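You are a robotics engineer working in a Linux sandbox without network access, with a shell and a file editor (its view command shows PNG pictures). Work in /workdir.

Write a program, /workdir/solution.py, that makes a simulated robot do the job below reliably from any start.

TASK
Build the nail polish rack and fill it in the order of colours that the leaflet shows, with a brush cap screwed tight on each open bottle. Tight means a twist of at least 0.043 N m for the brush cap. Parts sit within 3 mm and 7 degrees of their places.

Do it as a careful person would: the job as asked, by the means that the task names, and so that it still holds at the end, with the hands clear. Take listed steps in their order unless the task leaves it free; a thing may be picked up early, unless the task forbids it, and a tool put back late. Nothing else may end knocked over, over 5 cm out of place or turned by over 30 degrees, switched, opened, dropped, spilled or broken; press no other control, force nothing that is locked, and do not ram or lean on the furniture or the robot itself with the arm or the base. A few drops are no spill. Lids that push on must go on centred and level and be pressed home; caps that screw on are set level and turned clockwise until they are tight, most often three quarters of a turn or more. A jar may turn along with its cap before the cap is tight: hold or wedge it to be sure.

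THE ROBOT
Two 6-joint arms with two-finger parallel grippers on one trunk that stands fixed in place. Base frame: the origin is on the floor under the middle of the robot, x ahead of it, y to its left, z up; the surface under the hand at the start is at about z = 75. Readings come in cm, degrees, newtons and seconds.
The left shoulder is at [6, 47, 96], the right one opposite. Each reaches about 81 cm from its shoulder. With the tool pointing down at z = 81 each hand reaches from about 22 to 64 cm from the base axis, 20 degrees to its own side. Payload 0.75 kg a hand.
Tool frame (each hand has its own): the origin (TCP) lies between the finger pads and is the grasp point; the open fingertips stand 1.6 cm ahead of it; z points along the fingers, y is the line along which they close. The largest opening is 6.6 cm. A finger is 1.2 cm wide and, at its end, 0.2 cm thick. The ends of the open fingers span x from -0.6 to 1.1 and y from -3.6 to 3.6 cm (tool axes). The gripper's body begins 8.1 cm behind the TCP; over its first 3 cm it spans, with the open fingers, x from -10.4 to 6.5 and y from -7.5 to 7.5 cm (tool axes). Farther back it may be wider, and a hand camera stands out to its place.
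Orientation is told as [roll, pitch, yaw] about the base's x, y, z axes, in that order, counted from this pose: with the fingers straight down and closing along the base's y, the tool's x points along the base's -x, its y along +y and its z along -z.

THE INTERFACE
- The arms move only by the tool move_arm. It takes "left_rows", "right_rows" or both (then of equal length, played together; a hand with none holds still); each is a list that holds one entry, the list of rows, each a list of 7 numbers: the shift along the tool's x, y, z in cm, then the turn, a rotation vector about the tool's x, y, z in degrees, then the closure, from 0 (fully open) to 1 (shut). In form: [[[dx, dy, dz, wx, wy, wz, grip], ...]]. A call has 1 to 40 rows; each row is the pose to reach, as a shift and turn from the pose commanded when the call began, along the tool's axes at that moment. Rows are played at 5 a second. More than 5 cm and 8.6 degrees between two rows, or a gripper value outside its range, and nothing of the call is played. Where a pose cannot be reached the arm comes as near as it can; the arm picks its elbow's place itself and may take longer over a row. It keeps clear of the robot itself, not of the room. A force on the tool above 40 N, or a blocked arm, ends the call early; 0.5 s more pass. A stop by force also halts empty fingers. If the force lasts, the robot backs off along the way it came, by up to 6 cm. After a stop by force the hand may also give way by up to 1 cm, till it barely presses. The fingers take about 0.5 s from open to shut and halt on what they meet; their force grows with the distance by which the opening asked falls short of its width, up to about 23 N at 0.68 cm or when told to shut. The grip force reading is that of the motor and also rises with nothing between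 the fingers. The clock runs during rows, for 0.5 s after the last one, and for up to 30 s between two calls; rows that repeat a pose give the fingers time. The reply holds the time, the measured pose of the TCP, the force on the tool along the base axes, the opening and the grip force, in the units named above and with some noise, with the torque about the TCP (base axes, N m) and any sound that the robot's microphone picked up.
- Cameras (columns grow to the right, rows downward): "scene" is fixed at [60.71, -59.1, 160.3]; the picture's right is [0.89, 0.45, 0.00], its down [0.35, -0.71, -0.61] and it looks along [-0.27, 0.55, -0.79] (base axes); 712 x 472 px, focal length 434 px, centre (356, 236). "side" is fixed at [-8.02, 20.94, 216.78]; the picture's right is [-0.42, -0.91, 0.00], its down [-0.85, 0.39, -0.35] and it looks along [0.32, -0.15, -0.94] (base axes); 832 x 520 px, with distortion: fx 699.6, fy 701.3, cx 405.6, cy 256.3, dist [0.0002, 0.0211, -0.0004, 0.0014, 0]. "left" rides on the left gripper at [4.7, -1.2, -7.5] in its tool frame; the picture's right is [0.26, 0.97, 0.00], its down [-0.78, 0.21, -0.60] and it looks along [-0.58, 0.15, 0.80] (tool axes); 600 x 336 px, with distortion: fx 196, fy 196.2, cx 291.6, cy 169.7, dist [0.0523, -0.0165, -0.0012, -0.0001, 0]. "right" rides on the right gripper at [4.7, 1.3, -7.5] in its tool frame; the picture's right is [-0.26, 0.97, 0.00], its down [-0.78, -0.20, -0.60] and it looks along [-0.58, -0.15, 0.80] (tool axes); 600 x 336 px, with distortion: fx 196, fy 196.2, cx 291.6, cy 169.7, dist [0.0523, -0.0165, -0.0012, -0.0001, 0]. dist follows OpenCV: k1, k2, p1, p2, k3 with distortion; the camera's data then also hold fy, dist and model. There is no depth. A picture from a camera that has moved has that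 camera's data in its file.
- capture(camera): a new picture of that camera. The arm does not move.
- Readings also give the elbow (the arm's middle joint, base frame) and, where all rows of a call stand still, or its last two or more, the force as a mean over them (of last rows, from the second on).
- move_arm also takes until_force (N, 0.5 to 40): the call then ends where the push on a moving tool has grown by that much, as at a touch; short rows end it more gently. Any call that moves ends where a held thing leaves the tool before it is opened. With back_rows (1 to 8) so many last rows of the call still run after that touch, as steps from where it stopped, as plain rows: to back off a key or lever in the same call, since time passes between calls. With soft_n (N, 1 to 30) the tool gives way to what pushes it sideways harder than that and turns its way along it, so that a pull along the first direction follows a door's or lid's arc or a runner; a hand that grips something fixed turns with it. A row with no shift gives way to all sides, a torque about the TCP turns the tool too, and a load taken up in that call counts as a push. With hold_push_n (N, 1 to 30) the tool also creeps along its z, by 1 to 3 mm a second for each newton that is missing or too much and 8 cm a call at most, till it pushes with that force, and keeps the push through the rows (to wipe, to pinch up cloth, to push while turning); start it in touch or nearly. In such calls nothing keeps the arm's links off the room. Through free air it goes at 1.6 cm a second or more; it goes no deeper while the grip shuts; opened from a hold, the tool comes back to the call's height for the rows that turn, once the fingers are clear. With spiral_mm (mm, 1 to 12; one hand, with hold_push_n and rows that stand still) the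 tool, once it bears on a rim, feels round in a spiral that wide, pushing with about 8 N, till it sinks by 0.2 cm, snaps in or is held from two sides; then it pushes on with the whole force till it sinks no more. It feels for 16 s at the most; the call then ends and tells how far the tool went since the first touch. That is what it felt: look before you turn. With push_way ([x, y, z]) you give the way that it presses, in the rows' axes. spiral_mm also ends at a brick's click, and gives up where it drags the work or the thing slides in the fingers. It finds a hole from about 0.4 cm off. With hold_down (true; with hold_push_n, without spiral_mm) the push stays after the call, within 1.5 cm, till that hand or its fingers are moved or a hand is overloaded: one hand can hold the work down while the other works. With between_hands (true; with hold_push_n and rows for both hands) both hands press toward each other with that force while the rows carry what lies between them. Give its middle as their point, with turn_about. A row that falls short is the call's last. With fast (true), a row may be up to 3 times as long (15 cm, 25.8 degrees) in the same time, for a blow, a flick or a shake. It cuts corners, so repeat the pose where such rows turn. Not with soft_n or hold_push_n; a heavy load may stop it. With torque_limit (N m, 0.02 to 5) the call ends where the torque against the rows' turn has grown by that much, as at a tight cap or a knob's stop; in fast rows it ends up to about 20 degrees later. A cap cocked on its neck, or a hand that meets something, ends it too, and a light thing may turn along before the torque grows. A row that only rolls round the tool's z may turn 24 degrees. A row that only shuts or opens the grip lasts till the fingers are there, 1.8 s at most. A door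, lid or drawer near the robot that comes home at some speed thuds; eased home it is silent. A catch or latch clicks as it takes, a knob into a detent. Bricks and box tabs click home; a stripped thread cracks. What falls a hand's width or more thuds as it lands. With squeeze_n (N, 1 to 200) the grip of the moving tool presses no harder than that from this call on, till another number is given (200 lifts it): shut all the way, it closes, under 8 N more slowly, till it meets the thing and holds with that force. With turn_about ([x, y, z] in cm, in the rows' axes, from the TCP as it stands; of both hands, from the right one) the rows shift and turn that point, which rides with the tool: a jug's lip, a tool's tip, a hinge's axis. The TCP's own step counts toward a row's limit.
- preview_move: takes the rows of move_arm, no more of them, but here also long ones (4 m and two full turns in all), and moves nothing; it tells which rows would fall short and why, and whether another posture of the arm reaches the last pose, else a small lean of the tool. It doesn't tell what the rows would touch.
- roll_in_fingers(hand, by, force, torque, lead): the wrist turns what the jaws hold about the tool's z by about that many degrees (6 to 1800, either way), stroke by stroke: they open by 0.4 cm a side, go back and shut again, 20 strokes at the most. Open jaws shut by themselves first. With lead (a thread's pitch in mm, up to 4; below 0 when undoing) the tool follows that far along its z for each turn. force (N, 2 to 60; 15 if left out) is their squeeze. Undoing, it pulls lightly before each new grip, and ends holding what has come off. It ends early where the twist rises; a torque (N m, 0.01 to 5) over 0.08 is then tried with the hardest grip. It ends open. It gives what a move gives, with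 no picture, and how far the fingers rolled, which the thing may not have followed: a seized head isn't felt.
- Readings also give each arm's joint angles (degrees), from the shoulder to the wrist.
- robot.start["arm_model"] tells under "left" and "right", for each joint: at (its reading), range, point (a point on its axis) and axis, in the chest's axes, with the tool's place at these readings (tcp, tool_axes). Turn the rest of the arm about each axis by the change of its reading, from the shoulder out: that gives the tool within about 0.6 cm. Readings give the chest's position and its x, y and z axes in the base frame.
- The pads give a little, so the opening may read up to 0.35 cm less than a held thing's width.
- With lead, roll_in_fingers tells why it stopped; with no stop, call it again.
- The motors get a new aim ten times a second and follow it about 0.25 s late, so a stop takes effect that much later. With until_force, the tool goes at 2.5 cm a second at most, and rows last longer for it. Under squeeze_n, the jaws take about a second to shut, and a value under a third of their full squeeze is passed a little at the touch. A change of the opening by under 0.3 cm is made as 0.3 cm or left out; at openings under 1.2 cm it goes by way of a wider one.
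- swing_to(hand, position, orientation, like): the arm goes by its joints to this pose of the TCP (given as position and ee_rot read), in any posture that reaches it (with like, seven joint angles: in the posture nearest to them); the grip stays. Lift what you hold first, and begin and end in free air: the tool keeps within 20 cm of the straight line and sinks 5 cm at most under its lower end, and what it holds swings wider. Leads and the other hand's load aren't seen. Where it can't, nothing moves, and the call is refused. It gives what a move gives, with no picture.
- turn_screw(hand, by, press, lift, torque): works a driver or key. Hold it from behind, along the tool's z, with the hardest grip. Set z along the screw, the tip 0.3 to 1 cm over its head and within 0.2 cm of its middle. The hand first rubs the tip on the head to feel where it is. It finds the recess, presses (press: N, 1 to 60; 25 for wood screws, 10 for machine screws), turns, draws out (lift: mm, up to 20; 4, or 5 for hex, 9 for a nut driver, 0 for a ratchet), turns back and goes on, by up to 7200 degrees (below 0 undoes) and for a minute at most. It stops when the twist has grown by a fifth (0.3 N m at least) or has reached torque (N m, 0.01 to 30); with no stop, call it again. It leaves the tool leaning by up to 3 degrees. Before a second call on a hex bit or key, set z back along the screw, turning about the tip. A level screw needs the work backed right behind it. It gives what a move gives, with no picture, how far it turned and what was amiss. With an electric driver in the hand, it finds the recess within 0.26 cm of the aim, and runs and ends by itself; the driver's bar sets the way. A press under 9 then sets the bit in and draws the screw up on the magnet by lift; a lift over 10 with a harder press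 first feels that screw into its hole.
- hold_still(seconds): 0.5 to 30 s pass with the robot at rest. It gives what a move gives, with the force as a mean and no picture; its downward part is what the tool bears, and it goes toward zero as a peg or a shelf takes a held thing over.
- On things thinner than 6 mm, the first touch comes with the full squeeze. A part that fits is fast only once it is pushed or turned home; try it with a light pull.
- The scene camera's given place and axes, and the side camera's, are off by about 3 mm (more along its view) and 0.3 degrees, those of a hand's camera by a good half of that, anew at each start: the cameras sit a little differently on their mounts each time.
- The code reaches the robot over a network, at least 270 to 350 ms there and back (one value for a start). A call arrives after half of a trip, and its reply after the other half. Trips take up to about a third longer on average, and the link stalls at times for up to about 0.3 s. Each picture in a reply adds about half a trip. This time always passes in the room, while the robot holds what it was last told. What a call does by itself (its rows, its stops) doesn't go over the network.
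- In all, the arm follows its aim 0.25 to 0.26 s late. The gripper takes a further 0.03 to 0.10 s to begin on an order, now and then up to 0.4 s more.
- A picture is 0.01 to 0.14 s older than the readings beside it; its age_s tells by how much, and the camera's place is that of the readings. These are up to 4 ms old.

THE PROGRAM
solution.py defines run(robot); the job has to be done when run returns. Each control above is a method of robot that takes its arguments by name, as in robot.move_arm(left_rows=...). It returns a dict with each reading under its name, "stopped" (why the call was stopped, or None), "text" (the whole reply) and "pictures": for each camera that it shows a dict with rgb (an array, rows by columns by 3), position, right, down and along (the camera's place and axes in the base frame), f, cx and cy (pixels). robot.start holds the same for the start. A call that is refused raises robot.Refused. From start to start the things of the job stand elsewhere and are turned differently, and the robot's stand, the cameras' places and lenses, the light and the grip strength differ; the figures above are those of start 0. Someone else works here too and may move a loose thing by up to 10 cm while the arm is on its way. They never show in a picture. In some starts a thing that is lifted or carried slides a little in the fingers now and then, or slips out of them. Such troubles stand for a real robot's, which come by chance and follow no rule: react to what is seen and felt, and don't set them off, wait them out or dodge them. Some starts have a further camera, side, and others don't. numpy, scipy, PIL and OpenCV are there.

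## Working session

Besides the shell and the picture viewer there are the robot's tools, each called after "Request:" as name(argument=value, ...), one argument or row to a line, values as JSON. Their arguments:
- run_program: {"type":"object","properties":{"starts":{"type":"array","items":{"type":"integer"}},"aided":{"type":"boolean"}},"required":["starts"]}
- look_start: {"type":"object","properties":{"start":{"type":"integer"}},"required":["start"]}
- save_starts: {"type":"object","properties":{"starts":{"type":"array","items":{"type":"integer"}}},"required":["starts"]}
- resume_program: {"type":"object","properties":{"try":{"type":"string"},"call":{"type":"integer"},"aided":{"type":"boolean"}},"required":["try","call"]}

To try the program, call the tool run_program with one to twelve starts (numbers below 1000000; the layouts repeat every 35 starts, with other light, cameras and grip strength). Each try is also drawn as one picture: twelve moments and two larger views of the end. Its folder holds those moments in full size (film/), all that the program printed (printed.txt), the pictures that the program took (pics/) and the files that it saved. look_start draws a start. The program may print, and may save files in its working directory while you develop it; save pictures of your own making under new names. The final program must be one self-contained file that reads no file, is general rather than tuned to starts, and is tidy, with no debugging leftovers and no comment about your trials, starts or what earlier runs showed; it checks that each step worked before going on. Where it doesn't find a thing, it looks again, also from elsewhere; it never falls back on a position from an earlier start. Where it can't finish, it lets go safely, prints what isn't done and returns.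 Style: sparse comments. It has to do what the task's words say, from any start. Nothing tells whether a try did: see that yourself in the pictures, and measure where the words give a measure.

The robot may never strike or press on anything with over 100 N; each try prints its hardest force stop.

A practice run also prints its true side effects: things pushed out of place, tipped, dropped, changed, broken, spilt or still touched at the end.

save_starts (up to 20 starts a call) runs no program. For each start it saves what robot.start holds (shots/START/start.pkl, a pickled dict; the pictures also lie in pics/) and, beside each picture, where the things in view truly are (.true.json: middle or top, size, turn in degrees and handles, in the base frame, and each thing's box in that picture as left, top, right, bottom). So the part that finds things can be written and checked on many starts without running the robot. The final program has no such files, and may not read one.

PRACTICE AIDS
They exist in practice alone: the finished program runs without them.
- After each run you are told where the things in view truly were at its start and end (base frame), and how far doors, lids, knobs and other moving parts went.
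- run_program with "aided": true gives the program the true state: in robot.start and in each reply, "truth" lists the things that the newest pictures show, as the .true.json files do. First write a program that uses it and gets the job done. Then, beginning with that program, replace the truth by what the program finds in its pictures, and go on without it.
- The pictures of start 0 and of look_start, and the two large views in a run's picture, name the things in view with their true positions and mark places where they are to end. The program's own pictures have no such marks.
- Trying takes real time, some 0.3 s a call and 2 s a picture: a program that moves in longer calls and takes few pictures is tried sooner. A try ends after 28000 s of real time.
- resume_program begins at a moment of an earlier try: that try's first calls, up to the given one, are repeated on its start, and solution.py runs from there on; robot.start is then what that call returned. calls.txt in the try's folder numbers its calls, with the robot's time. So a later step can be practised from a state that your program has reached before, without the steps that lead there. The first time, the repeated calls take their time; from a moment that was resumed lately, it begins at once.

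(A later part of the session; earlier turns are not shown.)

```bash
cd /workdir && cat parts/f_arm.py parts/g_world.py
```

```text
# ---------------------------------------------------------------- arms

# Spreads of an arm's errors: its mount, its joints' zeros, their give under weight, and the tool on the wrist.
ARM_SPREAD = [0.5, 0.5, 0.5, 0.5, 0.5, 0.5, 1.5, 1.8, 1.8, 1.8, 1.8, 1.0,
              0, 0.12, 0.15, 0.5, 0.5, 0, 0.3, 0.3, 0.3, 1.8, 1.8, 1.8]
WANDER = np.array([0.05, 0.05, 0.05, 0.15, 0.15, 0.15])
NOT_WORTH_TURNING = np.array([0.04, 0.05, 0.07, 0.14, 0.1, 0.25])
GIVE = np.array([1.33, 0.216, 0.252, 5.5, 1.55, 5.5])  # degrees for each N m


class Play:
    """The band in which friction lets each joint rest off its command. Its width is learnt on the way."""

    SCATTER = np.array([0.1, 0.12, 0.15, 0.16, 0.15, 0.22])

    def __init__(self):
        self.scale = np.ones(6)
        self.P = np.tile(np.diag([1.0, 0.2 ** 2]), (6, 1, 1))

    def band(self, q):
        load = weight_torques(q)
        half = np.array([0.15, 0.05, 0.1, 0.1, 0.17, 0.15]) + np.array([0, 0.17, 0.07, 0, 0, 0]) * np.abs(load)
        return np.array([0, 0.17, 0.1, 2.0, 0.8, 0]) * load, half * self.scale

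    def command(self, q, sense):
        middle, half = self.band(q)
        return q - middle + sense * half

    def loosen(self, way):
        self.P[:, 0, 0] += min(way, 60) * 0.05 ** 2
        self.P[:, 1, 1] = np.minimum(self.P[:, 1, 1] + way * 0.006 ** 2, 0.2 ** 2)

    def learn(self, q, command, sense):
        """The command, corrected by where the joints that were driven have come to rest."""
        H = np.c_[np.ones(6), -sense * self.band(q)[1] / self.scale] * np.abs(sense)[:, None]
        PH = np.einsum('jab,jb->ja', self.P, H)
        gain = PH / (dots(H, PH) + self.SCATTER ** 2)[:, None]
        step = gain * (self.command(q, sense) - command)[:, None]
        self.P -= gain[:, :, None] * PH[:, None]
        self.scale = np.clip(self.scale + step[:, 1], 0.5, 1.8)
        return command + step[:, 0]


class Stance:
    """One reading of an arm."""

    def __init__(self, arm, T, joints):
        T = shift(-SHOULDER[arm.name]) @ T
        exact = inverse(T)
        self.q = exact if exact is not None and np.abs(exact - joints).max() < 1.5 else joints
        self.rest = inv(forward(self.q)) @ T
        self.load = weight_torques(self.q)


class Arm:
    def __init__(self, robot, known, name):
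        self.robot, self.known, self.name = robot, known, name
        self.part = known.block(ARM_SPREAD)
        self.wander_part = known.block(WANDER)
        self.eye_part = known.block([0.17, 0.17, 0.2, 0.2, 0.2, 0.2])
        self.stance = self.held = self.view = self.other = self.white = None
        self.read(robot.start)
        self.eye = inv(self.reading) @ View(robot.start['pictures'][name]).given
        self.play, self.command, self.sense = Play(), self.q.copy(), np.zeros(6)
        self.grip = self.held_width = 0.0

    def read(self, reply):
        def value(key):
            return reply[f'{self.name}_{key}']
        side = -1 if self.name == 'left' else 1
        self.joints = np.array(value('joint angles'))[[0, 1, 3, 4, 5, 6]] * (side, 1, 1, side, 1, side)
        self.width = value('grip_width')
        roll, pitch, yaw = value('ee_rot')
        self.observe(pose(rz(yaw) @ ry(pitch) @ rx(roll) @ FINGERS_DOWN, value('position')))
        return reply

    def observe(self, reading):
        if self.stance:
            far, turned = gap(self.reading, reading)
            self.known.fade(self.wander_part, np.exp(-far / 25 - turned / 60 - 0.002), WANDER)
        self.reading, self.stance = reading, Stance(self, reading, self.joints)

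    @property
    def q(self):
        return self.stance.q

    @property
    def T(self):
        return self.pose_at(self.stance)

    @property
    def mount(self):
        return shift(SHOULDER[self.name]) @ twist(self.known.x[self.part][:6])

    def true_joints(self, q, load):
        errors = self.known.x[self.part]
        return q + errors[6:12] + errors[12:18] * load

    def tool(self, now=True):
        return twist(self.known.x[self.part][18:] + self.known.x[self.wander_part] * now)

    def pose_at(self, stance):
        return self.mount @ forward(self.true_joints(stance.q, stance.load)) @ stance.rest @ self.tool(stance is self.stance)

    def pose_of(self, q):
        return self.mount @ forward(self.true_joints(q, weight_torques(q))) @ self.tool()

    def jacobian(self, stance=None):
        stance = stance or self.stance
        T, mount = self.pose_at(stance), self.mount
        _, axes, points = links(self.true_joints(stance.q, stance.load))
        axes = axes @ mount[:3, :3].T
        joints = np.hstack([cross(apply(mount, points), axes) * RAD, axes]).T
        J = self.known.own(self.wander_part, T) * (stance is self.stance)
        J[:, self.part] = np.hstack([adjoint(mount), joints, joints * stance.load, adjoint(T)])
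        return J

    def solve(self, T, exact=True):
        """Joint readings at which the tool truly stands at T, or None."""
        true = inverse(inv(self.mount) @ T @ inv(self.tool()))
        if true is None:
            return None
        q = true - self.known.x[self.part][6:12]
        if exact:
            q = q - self.known.x[self.part][12:18] * weight_torques(q)
        return q

    def look(self):
        self.view = View(self.robot.capture(camera=self.name)['pictures'][self.name], self)
        return self.view

    def send(self, commands, grips=None, **options):
        """Play joint commands as rows."""
        rows, back = [], inv(forward(self.command))
        for k, command in enumerate(commands):
            self.grip = self.grip if grips is None else float(grips[min(k, len(grips) - 1)])
            rows.append([*map(float, untwist(back @ forward(command))), self.grip])
        reply = self.robot.move_arm(**{f'{self.name}_rows': [rows]}, **options)
        self.read(reply)
        self.other.read(reply)
        self.command = np.array(commands[-1])
        if reply['stopped']:
            self.command = self.play.command(self.q, 0)
            self.play.P[:, 0, 0] = 1
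        if self.held and self.width < self.held_width - 0.35:
            thing, self.held = self.held, None
            thing.hand_over(None)
            raise Lost(thing, 'has slipped out of the fingers')
        return reply

    def commands_for(self, path, bias=0.0):
        """Commands that make up for friction along a path of joint angles, in steps that a row allows."""
        commands, at, self.sense = [self.command], self.q, np.zeros(6)
        ahead = np.array([*path[2:], path[-1], path[-1]])[:len(path)]
        bias = np.broadcast_to(bias, (len(path), 6))
        for q, soon, extra in zip([at, *path], [ahead[0], *ahead], [bias[0], *bias]):
            turning = np.abs(soon - at) > NOT_WORTH_TURNING
            self.sense = np.where(turning, np.sign(soon - at), self.sense)
            at = np.where((q - at) * self.sense > 0, q, at)
            lead = 0.8 if len(commands) == 1 else 1
            last, command = commands[-1], self.play.command(at, lead * self.sense) + extra
            far, turned = gap(forward(last), forward(command))
            count = int(max(far / 4.6, turned / 7.9, np.abs(command - last).max() / 14)) + 1
            commands += [last + (command - last) * (k + 1) / count for k in range(count)]
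        return commands[1:]

    def follow(self, path, free=True, bias=0.0, **options):
        start = self.reading
        commands = self.commands_for(path, bias)
        for k in range(0, len(commands), 40):
            reply = self.send(commands[k:k + 40], **options)
            if reply['stopped']:
                return reply
        far, turned = gap(start, self.reading)
        self.play.loosen(far + turned / 3)
        if free:
            self.command = self.play.learn(self.q, self.command, self.sense)
        return reply

    def sweep(self, stops, speed=1.0):
        """Go through these joint angles, easing in and out."""
        stops = np.array([self.q, *stops])
        rows = [0.0]
        for a, b in zip(stops, stops[1:]):
            poses = [forward(a + (b - a) * s) for s in np.linspace(0, 1, 5)]
            rows.append(rows[-1] + 1e-3 + 4 * max(max(np.divide(gap(A, B), (4.2, 7.4))) for A, B in zip(poses, poses[1:])))
        count = int(rows[-1] / speed) + 3
        pace = np.minimum(1, np.minimum(np.arange(1, count + 1) / 2.0, np.arange(count, 0, -1) ** 1.5 / 5.0))
        along = np.cumsum(pace) / pace.sum() * rows[-1]
        return self.follow(np.array([np.interp(along, rows, stops[:, j]) for j in range(6)]).T)

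    def path_to(self, T, shares):
        start = self.T
        path = [self.solve(between(start, T, s)) for s in shares]
        if any(q is None for q in path):
            raise Failed('a pose is out of reach')
        return path

    def line(self, T, step=1.0, **options):
        """Go straight to T."""
        far, turned = gap(self.T, T)
        count = int(max(far / step, turned / (3 * step))) + 2
        return self.follow(self.path_to(T, 1 - (1 - np.arange(1, count + 1) / count) ** 1.6), **options)

    def press(self, T, point, force, sway=0.0, twirl=0.0):
        """Go to T and bear down on a point, in such a way that the soft joints do not push it aside.
        Meanwhile these joints can sway the point (cm) and twirl the tool about the upright (degrees)."""
        _, axes, points = links(self.q)
        moves = cross(axes, point - apply(self.mount, points))
        bias = -GIVE * moves[:, 2] * force / 100
        if not sway:
            return self.line(T, 0.3, free=False, bias=bias)
        soft = GIVE > 1
        J = np.hstack([moves * RAD, axes * (0.03, 0.03, 0.1)]).T * soft
        time = np.arange(1, 17)
        size = np.sin(np.minimum(time / 15, 1) * np.pi) ** 0.5
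        wanted = np.zeros((16, 6))
        wanted[:, 0], wanted[:, 1], wanted[:, 5] = sway * np.cos(time), sway * np.sin(time), 0.1 * twirl * np.sin(1.45 * time)
        bias = bias + size[:, None] * wanted @ J @ np.linalg.inv(J.T @ J + 0.05 ** 2 * np.eye(6))
        return self.follow(self.path_to(T, np.minimum(time / 13, 1)), False, bias)

    def miss(self, T, point=(0, 0, 0)):
        """How far a point of the tool is from where it would be with the tool at T (world axes)."""
        return apply(self.T, point) - apply(T, point)

    def trim(self, T, within=0.1, point=(0, 0, 0), tries=4, weights=(1, 1, 0.5)):
        for _ in range(tries):
            if norm(self.miss(T, point) * weights) < within and gap(self.T, T)[1] < 0.7:
                break
            self.line(T, 0.3)

    def open_to(self, width, **options):
        return self.send([self.command] * 2, [float(np.clip(1 - width / OPEN, 0, 1))], **options)

    def shut_on(self, width, squeeze=200):
        """Close gently on something of this width. True if it is there."""
        self.send([self.command] * 5, [1 - (self.width + width) / 2 / OPEN, 1 - width / OPEN, 1], squeeze_n=squeeze)
        self.held_width = self.width
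        return abs(self.width + 0.1 - width) < 0.3

    def release(self, opening):
        self.send([self.command] * 4, 1 - np.linspace(self.width, opening, 3) / OPEN, squeeze_n=200)


# ---------------------------------------------------------------- the room, and ways through it

ROOM = np.array([solid((15, 140), both(120), (TABLE - 20, TABLE)), solid((-40, 17.8), both(61), (70, 83.2)),
                 *(rod(6.5, (83, 100), *shoulder[:2]) for shoulder in SHOULDER.values())])
PARKED = {'left': np.array([8.0, -20, 115, 0, 80, 0]), 'right': np.array([-8.0, -20, 115, 0, 80, 0])}


def limb(a, b, radius):
    return pose(frame(b - a, UP + 0.01 * EY), a), np.array([rod(radius, (-radius, norm(b - a) + radius))])


def forearm_skin(arm, q):
    elbow, wrist = links(q)[2][2:4]
    middle = elbow + np.linspace(0, 1, 7)[:, None] * (wrist - elbow)
    return apply(arm.mount, (middle[:, None] + 3.5 * np.vstack([np.eye(3), -np.eye(3)])).reshape(-1, 3))


def arm_skin(arm, q, tool_points):
    return np.vstack([apply(arm.pose_of(q), tool_points), forearm_skin(arm, q)])


def joint_room(q):
    """Degrees left to the nearest limit."""
    return -np.inf if q is None else min((q - JOINT_LOW).min(), (JOINT_HIGH - q).min())


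class World:
    def __init__(self, robot):
        self.robot, self.known = robot, Filter()
        self.arms = {name: Arm(robot, self.known, name) for name in SHOULDER}
        self.things, self.fixtures, self.unseen, self.kept_free = [], [(pose(), ROOM)], [], []
        self.middle, self.edge = None, 0.0
        left, right = self.arms.values()
        left.other, right.other = right, left

    def add(self, kind, shape, T, spread, colour=None):
        self.things.append(Thing(self.known, kind, shape, T, spread, colour))
        return self.things[-1]

    def all(self, kind):
        return [t for t in self.things if t.kind == kind]

    def body_of(self, arm, stance=None, width=None):
        stance = stance or arm.stance
        shoulder, _, elbow, wrist = apply(arm.mount, links(stance.q)[2][:4])
        return [(arm.pose_at(stance), gripper_solids(arm.width if width is None else width)),
                limb(shoulder, elbow, 4.5), limb(elbow, wrist, 3.5)]

    def obstacles(self, arm=None, without=()):
        placed = self.fixtures + self.unseen + [(t.T, t.shape.solids) for t in self.things if t not in without]
        return Solids(placed + (self.body_of(arm.other) if arm else []))

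    def blockers(self, view):
        placed = [(t.T, t.shape.solids) for t in self.things] + self.fixtures[1:]
        if view.arm is None or view.stance is view.arm.stance:
            placed += [part for arm in self.arms.values() if arm is not view.arm for part in self.body_of(arm)]
        return Solids(placed or self.fixtures)

    def raised(self, arm, q, height, back=0.0):
        T = arm.pose_of(q)
        home = unit((SHOULDER[arm.name] - T[:3, 3]) * (1, 1, 0))
        for inward in (0, 0.15, 0.4, 0.8, 1.5):
            found = arm.solve(shift(height * UP + (height * inward + back) * home) @ T)
            if joint_room(found) > -4:
                return found
        return q - np.array([0, 1.2 * height, 0, 0, 0, 0])

    def route(self, arm, goal):
        """Joint angles to go through so that the arm and what it holds stay clear of everything, or None."""
        solids = self.obstacles(arm, [arm.held])
        points = gripper_skin(arm.width)[::2]
        if arm.held:
            points = np.vstack([points, apply(arm.held.local, arm.held.shape.skin)])

        def room(q):
            skin = arm_skin(arm, q, points)
            over_table = (arm.pose_of(q)[0, 3] - self.edge) / 2 if arm.held else 3.0
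            return min(solids.distance(skin, 3.0).min(), over_table)

        ends = [(arm.pose_of(q)[:3, 3], min(room(q), 2.5) - 0.25) for q in (arm.q, goal)]

        def shortfall(a, b):
            far, turned = gap(forward(a), forward(b))
            worst = 0.0
            for s in np.linspace(0, 1, int(max(far / 1.5, turned / 8, np.abs(b - a).max() / 8)) + 3)[1:]:
                q = a + (b - a) * s
                at = arm.pose_of(q)[:3, 3]
                worst = max(worst, min(2.5, *(least + 0.25 * norm(at - p) for p, least in ends)) - room(q))
            return worst

        low, high = sorted(p[2] for p, _ in ends)
        best = (np.inf, None)
        levels = (low + 3, high + 3, high + 6, high + 10, high + 15, high + 22, high + 30)
        for back, level in [(0, None), *itertools.product((0, 8, 16), levels)]:
            stops = [arm.q, goal]
            if level is not None:
                stops[1:1] = [self.raised(arm, q, max(level - p[2], 0), back) for q, (p, _) in zip(stops, ends)]
            worst = max(shortfall(a, b) for a, b in zip(stops, stops[1:]))
            if worst < best[0]:
                best = (worst, stops[1:])
            if worst == 0:
                break
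        return best[1] if best[0] < 1.5 else None

    def go(self, arm, goal, speed=1.0):
        q = goal if goal.ndim == 1 else arm.solve(goal)
        if joint_room(q) < -5:
            raise Failed('a pose is out of reach')
        if np.abs(q - arm.q).max() < 0.3:
            return
        other = arm.other
        stops = self.route(arm, q) if self.apart(arm, q) > 3 else None
        if stops is None and not self.parked(other):
            self.park(other)
        stops = stops or self.route(arm, q)
        if stops is None:
            raise Failed('there is no free way')
        if arm.sweep(stops, speed)['stopped']:
            raise Failed('the arm was stopped on its way')

    def apart(self, arm, q):
        """How far the arm would be from the other one."""
        return Solids(self.body_of(arm.other)).distance(arm_skin(arm, q, gripper_skin(arm.width)), 8).min()

    def parked(self, arm):
        return np.abs(arm.q - PARKED[arm.name]).max() < 6

    def park(self, arm):
        if not self.parked(arm):
            stops = self.route(arm, PARKED[arm.name])
            if stops is None or arm.sweep(stops)['stopped']:
                raise Failed('an arm cannot be drawn back')

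    def viewpoint(self, arm, solids, target, distance, direction, roll, room=3.0):
        """Joint angles that put the arm's camera at a distance and direction from a point, or None."""
        ray = -unit(np.asarray(direction, float))
        away = unit((target - SHOULDER[arm.name]) * (1, 1, 0))
        aim = frame(np.array([-0.4, -0.14 * np.sign(arm.eye[1, 3]), 1]), -EX)
        R = frame(ray, away + 0.3 * UP) @ rz(roll) @ aim.T
        q = arm.solve(pose(R, target - distance * ray - R @ arm.eye[:3, 3]))
        if joint_room(q) < 0 or solids.distance(arm_skin(arm, q, gripper_skin(arm.width)), room + 1).min() < room:
            return None
        return q

    def vantage(self, arm, thing, also=None):
        """Joint angles from which the arm's camera best pins a thing down, together with another view."""
        solids, view = self.obstacles(arm, [arm.held]), copy.copy(arm.view)
        blockers = Solids([(t.T, t.shape.solids) for t in self.things] + self.fixtures[1:] + self.body_of(arm.other))
        view.arm, T = None, thing.T
        points = thing.shape.skin[::len(thing.shape.skin) // 20]
        moves = np.vstack([adjoint(shift(-p))[:3] for p in points])

        def information(view):
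            sight = Sight(view, thing.shape.edges[::2], inv(view.T) @ T, blockers)
            if sight.count < 8:
                return np.zeros((6, 6))
            J = sight.lay(np.zeros(6))[2]
            H = J.T @ (J * sight.share[:, None]) * min(1, 12 / sight.count)
            depth = np.r_[unit(inv(sight.seen)[:3, 3] - points.mean(0)), 0, 0, 0]
            return H - np.outer(H @ depth, H @ depth) / (depth @ H @ depth + 1)

        known = np.diag([4, 4, 4, 0.02, 0.02, 0.02]) + (information(also) if also else 0)

        def cost(q):
            view.given = arm.pose_of(q) @ arm.eye
            return np.log(dots(moves @ np.linalg.inv(known + information(view)), moves).mean()) + np.abs(q - arm.q).max() / 400

        found = [(cost(arm.q) - 0.3, arm.q)] if self.apart(arm, arm.q) > 4 else []
        for distance, around, up in itertools.product((15, 20, 26), range(0, 360, 30), (8, 22, 38, 55)):
            direction = heading(around + 2 * up) + np.tan(up * RAD) * UP
            for roll in (0, 60, -60, 120, -120, 180):
                q = self.viewpoint(arm, solids, thing.middle, distance, direction, roll)
                if q is not None and self.apart(arm, q) > 4:
                    found.append((cost(q), q))
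                    break
        return [q for _, q in sorted(found, key=lambda f: f[0])]

    def turn_to(self, arm, thing, also=None):
        """Bring the arm's camera to see a thing, without making the other arm move."""
        for q in self.vantage(arm, thing, also)[:5]:
            stops = [] if q is arm.q else self.route(arm, q)
            if stops is not None:
                return not stops or not arm.sweep(stops)['stopped']
        return False

    def find_fingers(self, arm, view):
        """Refine where the camera sits on the hand."""
        match = fit(self.known, arm, finger_edges(), [View.unmasked(view)])
        if match and match.support > 0.6:
            believe(self.known, match)
            view.mask_fingers()

    def track(self, thing, views, least=0.5):
        """Refine a thing's pose. True if it was found, False if it is not there, None if it is out of sight."""
        match = fit(self.known, thing, thing.shape.edges, views, self.blockers, thing.likeness)
        if match is None or match.total < 12:
            return None
        found = match.support > least and match.surprise < 45
        log('     ', str(thing), 'b%.1f n%d s%.2f x%.0f' % (match.blur, match.total, match.support, match.surprise), '' if found else 'NO')  #dbg
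        if found:
            believe(self.known, match)
        return found

    def settle(self, thing, guesses, spread, views, least=0.5):
        """Try a thing at several poses and keep the one that fits best. True if any does."""
        tried = []
        for T in guesses:
            thing.put(T, spread)
            match = fit(self.known, thing, thing.shape.edges, views, self.blockers, thing.likeness)
            if match and match.total > 12:
                tried.append((match.merit, T, match))
        _, T, match = max(tried, key=lambda t: t[0], default=(0, thing.T, None))
        thing.put(T, spread)
        log('     settle', str(thing), np.array([t[0] for t in tried]))  #dbg
        if match is None or match.support < least:
            return False
        believe(self.known, match)
        return True

    def fixed_views(self):
        names = [name for name in self.robot.start['pictures'] if name not in self.arms]
        return [View(self.robot.capture(camera=name)['pictures'][name]) for name in names]

    def look(self, *arms):
        """New pictures, in which the trays and the rack show where the cameras are."""
        views = [arm.look() for arm in arms]
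        for mark in self.all('base') + self.all('tray') + [t for t in self.all('side') + self.all('tier') if t.place]:
            self.track(mark, views, 0.6)
        return views
```

```bash
cd /workdir && cat parts/h_find.py parts/h_small.py parts/h_space.py
```

```text
# ---------------------------------------------------------------- finding flat things

class Plan:
    """A square map of one level plane."""

    def __init__(self, middle, reach, z, cell):
        self.middle, self.z, self.cell, self.half = np.array(middle[:2], float), z, cell, int(reach / cell)
        steps = np.arange(-self.half, self.half + 1) * cell
        y, x = np.meshgrid(steps, steps)
        self.points = np.dstack([x + middle[0], y + middle[1], np.full_like(x, z)])

    def shown(self, view, image):
        """The image laid on the map, and how good the view of each cell is."""
        seen = apply(inv(view.T), self.points)
        uv = view.pixels(seen)
        far = np.linalg.norm(seen, axis=2)
        usable = view.shows(uv) & (seen[..., 2] > 0.45 * far)
        return view.sample(image, uv), usable * ((view.T[2, 3] - self.z) / far) ** 6 * (view.focal[0] / far) ** 2

    def slopes(self, views, blur):
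        total, weight = np.zeros(self.points.shape[:2] + (2,)), 1e-6
        for view in views:
            light, good = self.shown(view, np.log(view.image.mean(2) + 15))
            good = cv2.erode(good, np.ones((5, 5)))
            slopes = np.dstack(np.gradient(cv2.GaussianBlur(light, (0, 0), blur / self.cell)))
            total += np.clip(slopes * blur / self.cell / 0.08, -1, 1) * good[..., None]
            weight = weight + good
        return (total / weight[..., None]).astype(np.float32)


def scan(plan, slopes, rectangles, yaws, count=4):
    """Best places (score, pose) for a pattern of rectangles: x and y limits, how the inside compares, weight."""
    size, c = 2 * plan.half + 1, plan.half
    pad = int(max(np.abs([x + y for x, y, *_ in rectangles]).max(), 1) / plan.cell) + 2
    best, best_yaw = np.full((size, size), -np.inf, np.float32), np.zeros((size, size))
    total = sum(2 * (np.ptp(x) + np.ptp(y)) * w for x, y, _, w in rectangles) / plan.cell
    for yaw in yaws:
        R = rz(yaw)[:2, :2]
        back = np.c_[R.T, c - R.T @ (c, c)]
        turned = np.pad(cv2.warpAffine(slopes, back, (size, size), flags=cv2.WARP_INVERSE_MAP | cv2.INTER_LINEAR) @ R.astype(np.float32),
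                        ((pad, pad), (pad, pad), (0, 0)))
        sums = {False: (turned[..., 0].cumsum(1), turned[..., 1].cumsum(0))}
        sums[True] = (np.abs(turned[..., 0]).cumsum(1), np.abs(turned[..., 1]).cumsum(0))
        score = 0
        for x, y, sense, weight in rectangles:
            (x0, x1), (y0, y1) = (np.round(np.array(k) / plan.cell).astype(int) + pad for k in (x, y))
            across, along = sums[sense == EITHER]

            def at(image, i, j):
                return image[i:i + size, j:j + size]
            low = at(across, x0, y1) - at(across, x0, y0) + at(along, x1, y0) - at(along, x0, y0)
            high = at(across, x1, y1) - at(across, x1, y0) + at(along, x1, y1) - at(along, x0, y1)
            score = score + weight * (low + high if sense == EITHER else sense * (low - high))
        score = cv2.warpAffine(np.float32(score / total), back, (size, size))
        best_yaw[score > best] = yaw
        best = np.maximum(best, score)
    found = []
    for _ in range(count):
        i, j = np.unravel_index(best.argmax(), best.shape)
        found.append((float(best[i, j]), pose(rz(best_yaw[i, j]), plan.points[i, j])))
        cv2.circle(best, (int(j), int(i)), int(2.5 / plan.cell), -np.inf, -1)
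    return found


BASE_PATTERN = [((s - 0.6, s + 0.6), SLOT_Y, DARKER, 1.0) for s in both(SLOT_X)] + [(both(10), both(8.8), EITHER, 0.3)]
TRAY_PATTERN = [(both(TRAY_HALF[0]), both(TRAY_HALF[1]), DARKER, 1.0)]
TIER_PATTERN = [((c - 1.4, c + 1.4), both(1.4), DARKER, 1.0) for c in (-POCKET_PITCH, 0, POCKET_PITCH)]
TIER_PATTERN += [((c - 0.4, c + 0.4), both(0.85), DARKER, 1.0) for c in both(SLOT_X)] + [(both(9.4), both(2.1), BRIGHTER, 0.5)]


# ---------------------------------------------------------------- finding bottles and caps

def patch(middle, x, y, step, z=TRAY_TOP + 1):
    steps = [np.arange(low, high + 0.01, step) for low, high in (x, y)]
    return np.dstack([*np.meshgrid(middle[0] + steps[0], middle[1] + steps[1], indexing='ij'), np.full([len(s) for s in steps], z)])


def learn_white(world, arm, views):
    """The colour of the bare table in this arm's camera."""
    solids = Solids([(t.T, t.shape.solids) for t in world.things])
    points = patch(world.middle, (-18, 17), (-45, 45), 1.5, TABLE).reshape(-1, 3)
    points, colours = points[solids.distance(points) > 1.5], []
    for view in views:
        at, _, shown = view.spots(points)
        colours.append(view.rgb[at][shown & ~solids.hide(view.T[:3, 3], points)])
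    arm.white = np.median(np.vstack(colours), 0).astype(np.float32)


def ground(world, points):
    """Height of the table, or of the tray or base on it, under each point."""
    height = np.full(points.shape[:-1], TABLE)
    for thing in world.all('tray') + world.all('base'):
        plate = thing.shape.solids[0]
        inside = (np.abs((points - thing.at) @ thing.T[:3, :2]) < plate[3:5] - 0.1).all(-1)
        height[inside] = TABLE + 2 * plate[5]
    return height


def blobs(world, views, grid, free, worth, count):
    """Points of a level grid that have the wanted colour from all sides, best first."""
    total, weight = 0, 0.3
    points = grid.reshape(-1, 3)
    for view in views:
        at, far, shown = view.spots(points)
        value = worth[view.tones[at]]
        doubtful = shown & (cv2.dilate((value > 0.3).astype(np.uint8).reshape(grid.shape[:2]), np.ones((3, 3))).ravel() > 0)
        if doubtful.any():
            shown[doubtful] = ~world.blockers(view).hide(view.T[:3, 3], points[doubtful])
        good = shown * np.clip(25 / far, 0, 1.3) ** 2
        total, weight = total + good * np.maximum(value, -0.3), weight + good
    score = cv2.blur(np.float32(total / weight).reshape(grid.shape[:2]), (3, 3)) * free
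    found = []
    while len(found) < count and score.max() > 0.12:
        at = grid[np.unravel_index(score.argmax(), score.shape)]
        found.append(at)
        score[np.linalg.norm(grid - at, axis=2) < 2.3] = 0
    return found


def best_views(world, views, point, count=8):
    """The views that show a point best, with their weights."""
    points = point + 0.9 * np.vstack([np.eye(3), -np.eye(3)[:2]])
    weights = []
    for view in views:
        _, far, shown = view.spots(points)
        weights.append((shown & ~world.blockers(view).hide(view.T[:3, 3], points, 1.5)).mean() ** 2 * min(25 / far[0], 1.5) ** 1.5)
    return [(views[k], weights[k]) for k in np.argsort(weights)[::-1][:count] if weights[k] > 0.1]


class Hunt:
    """Search for the pose in which a bottle or cap covers its own colours in all views."""

    def __init__(self, world, shape, worth, views):
        self.world, self.shape, self.worth, self.views = world, shape, worth, views
        self.middle = shape.solids[0, :3]
        parts = [skin_of(s * (1, 1, 1, 0.9, 0.9, 0.93, 0.9))[::2] for s in shape.solids]
        self.points, self.hull = np.vstack(parts) - self.middle, shape.skin[::3] - self.middle
        self.paint = np.repeat(shape.paints, [len(p) for p in parts])
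        self.weight = np.concatenate([np.full(len(p), (0.3, 1, 0.6)[k] / len(p)) for p, k in zip(parts, shape.paints)])

    def rested(self, R, at):
        hull = self.hull @ R.transpose(0, 2, 1) + at[:, None]
        return at + (ground(self.world, hull) - hull[..., 2]).max(1)[:, None] * UP

    def score(self, R, at):
        points, total = self.points @ R.transpose(0, 2, 1) + at[:, None], 0
        for view, weight in self.views:
            spots, _, shown = view.spots(points)
            total = total + weight * (self.worth[self.paint, view.tones[spots]] * shown) @ self.weight
        return total / (0.3 + sum(weight for _, weight in self.views))

    def score_of(self, T):
        return self.score(T[None, :3, :3], apply(T, self.middle)[None])[0]

    def run(self, near, turns):
        random = np.random.default_rng(2)
        spots = patch(near, both(0.8), both(0.8), 0.4).reshape(-1, 3)
        R, at = np.repeat(turns, len(spots), 0), np.tile(spots, (len(turns), 1))
        for size in (1, 0.7, 0.45, 0.25, 0):
            at = self.rested(R, at)
            score = self.score(R, at) - 0.03 * np.minimum(np.abs(R[:, 2]).sum(1) - 1, 0.3)
            best = np.argsort(-score)[:8]
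            kept = np.tile(best, 20)
            moves = random.standard_normal((len(kept), 6)) * size * (0.25, 0.25, 0, 9, 9, 12) * (np.arange(len(kept)) >= 8)[:, None]
            moves[1::2, 3:5] = 0
            R, at = Rotation.from_rotvec(moves[:, 3:] * RAD).as_matrix() @ R[kept], at[kept] + moves[:, :3]
        return float(score[best[0]]), pose(R[0], at[0]) @ shift(-self.middle)


NOWHERE, ROUGHLY = shift(0, 0, -100), (0.2, 0.2, 0.2, 7, 7, 7)
STANDING = np.array([rz(a) for a in range(0, 90, 15)])
LYING = [np.array([rz(a + b) @ ry(90) for a in (-30, -15, 0, 15, 30, 45)]) for b in SQUARE]


def pin_down(world, thing, views, near, stand=None):
    """Fit a bottle or a cap near a point, or in a stand. Gives its merit, its shape, its pose and the match."""
    views, worth, found, best = best_views(world, views, near), verdicts(thing.colour), [], (0,)
    for shape in [thing.shape] if thing.identified else BOTTLE.values():
        hunt = Hunt(world, shape, worth, views)
        if stand is None:
            tried = [(*hunt.run(near, turns), hunt) for turns in LYING + [STANDING] * (thing.kind == 'bottle')]
            found += sorted(tried, key=lambda f: -f[0])[:3]
        else:
            found.append((hunt.score_of(stand), stand, hunt))
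    top = max(f[0] for f in found)
    for _, T, hunt in [f for f in found if f[0] > max(top - 0.4 * abs(top), -0.15)]:
        thing.shape = hunt.shape
        thing.put(T, ROUGHLY)
        match = fit(world.known, thing, thing.shape.edges, [v for v, _ in views[:6]], world.blockers, thing.likeness)
        if match:
            score = hunt.score_of(T @ twist(np.median(match.error.reshape(-1, 6), 0))) + 0.2 * (stand is not None)
            log('     pinned', str(thing), top, score, match.support)  #dbg
            if score > 0.05 and match.support > (0.62 if thing.kind == 'cap' else 0.55 - 0.1 * score):
                best = max(best, (score + match.support, hunt.shape, T, match), key=lambda b: b[0])
    thing.put(NOWHERE, ROUGHLY)
    return best


def find_small(world, thing, views, grid):
    """Look all over a grid for a bottle or a cap. True if it was found."""
    thing.put(NOWHERE, ROUGHLY)
    is_cap, best = thing.kind == 'cap', (0,)
    grid = grid - (0.7 * UP if is_cap else 0)
    solids = Solids([(t.T, t.shape.solids[t.kind in ('tray', 'base'):]) for t in world.things])
    free = (solids.distance(grid.reshape(-1, 3)).reshape(grid.shape[:2]) > 0.4) & (grid[..., 0] > world.edge + 1.2 * is_cap - 0.5)
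    stands = [world.all('tray')[1].T @ shift(p) for p in STANDS] * is_cap
    spots = [(T[:3, 3] + 1.7 * UP, T) for T in stands if solids.distance(T[None, :3, 3] + 1.7 * UP)[0] > 0.3]
    for near, stand in spots + [(p, None) for p in blobs(world, views, grid, free, verdicts(thing.colour)[2 if is_cap else 1], 5)]:
        best = max(best, pin_down(world, thing, views, near, stand), key=lambda b: b[0])
        if best[0] > 1:
            break
    if best[0]:
        _, thing.shape, T, match = best
        thing.put(T, ROUGHLY)
        thing.identified = True
        believe(world.known, match)
    return best[0] > 0


# ---------------------------------------------------------------- the table and what else stands on it

def find_table_edge(world, views):
    grid = patch(world.middle, (-30, -15), (-45, 45), 0.25, TABLE)[:, ::6]
    total, weight = 0, 1e-3
    for view in views:
        at, far, shown = view.spots(grid)
        good = shown * (view.T[0, 3] > grid[..., 0] - 3) / far ** 2
        total, weight = total + (good * PALETTE[view.tones[at], TONE['table']]).sum(1), weight + good.sum(1)
    share = total / weight
    return grid[np.argmin(np.cumsum(share - share[-12:].mean() / 2)), 0, 0]


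def find_dryer(world, views):
    """The one big white thing beside the bottles' tray."""
    grid = patch(world.middle, (-20, 36), (-72, -30), 1.0, TABLE + 5)
    total, weight = 0, 1e-3
    for view in views:
        at, far, shown = view.spots(grid)
        total, weight = total + shown * PALETTE[view.tones[at], TONE['white']] / far ** 2, weight + shown / far ** 2
    score = cv2.blur(np.float32(total / weight), (21, 19), borderType=cv2.BORDER_CONSTANT)
    near = grid[np.unravel_index(score.argmax(), score.shape)]
    if score.max() > 0.4:
        guesses, spread = [flat(near[0], near[1] + y, TABLE, 0) for y in (0, -2)], (1.2, 1.5, 0.02, 0.03, 0.03, 3)
        world.settle(world.add('dryer', DRYER, guesses[0], spread), guesses, spread, views, 0.2)


def read_leaflet(leaflet, views):
    """The pocket (row, column) of each colour in the leaflet's view from above, in the order of filling."""
    pockets = list(itertools.product((1, 0, -1), (-1, 0, 1)))
    middles = np.array([MAP_MIDDLE + MAP_PITCH * (column, row, 0) for row, column in pockets])
    square = np.array([0.42 * heading(a) / np.abs(heading(a)).max() for a in range(0, 360, 15)])
    shifts = patch((0, 0), both(0.4), both(0.4), 0.05, 0).reshape(-1, 1, 3)
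    total, weight = 0, 0
    for view in views:
        _, far, shown = view.spots(apply(leaflet.T, middles))
        facing = (view.T[:3, 3] - apply(leaflet.T, MAP_MIDDLE)) @ leaflet.T[:3, 2]
        if shown.all() and facing > 0.5 * far[4] and far[4] < 45:
            caps = view.sample(view.image, view.project(apply(leaflet.T, middles + shifts)))
            points = middles[:, None] + square + shifts[caps.sum((1, 2)).argmin()]
            seen = np.median(view.sample(view.image, view.project(apply(leaflet.T, points))), 1)
            total, weight = total + seen / view.arm.white / far[4] ** 4, weight + 1 / far[4] ** 4
    if not weight:
        return None

    def relative(colours):
        light = np.log(colours + 0.08)
        light -= light.mean(0)
        hue = light - light.mean(1, keepdims=True)
        return np.c_[hue / hue.std(), 0.6 * light.mean(1) / light.mean(1).std()]

    wanted = relative(np.array([np.multiply(TINTS[name][:3], TINTS[name][4]) for name in PAINTS]))
    misfit = np.linalg.norm(relative(total / weight)[:, None] - wanted, axis=2)
    chosen = linear_sum_assignment(misfit ** 2)[1]
    log('leaflet', misfit[range(9), chosen], [PAINTS[k] for k in chosen])  #dbg
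    return {PAINTS[k]: pocket for k, pocket in zip(chosen, pockets)} if misfit[range(9), chosen].mean() < 0.9 else None
```

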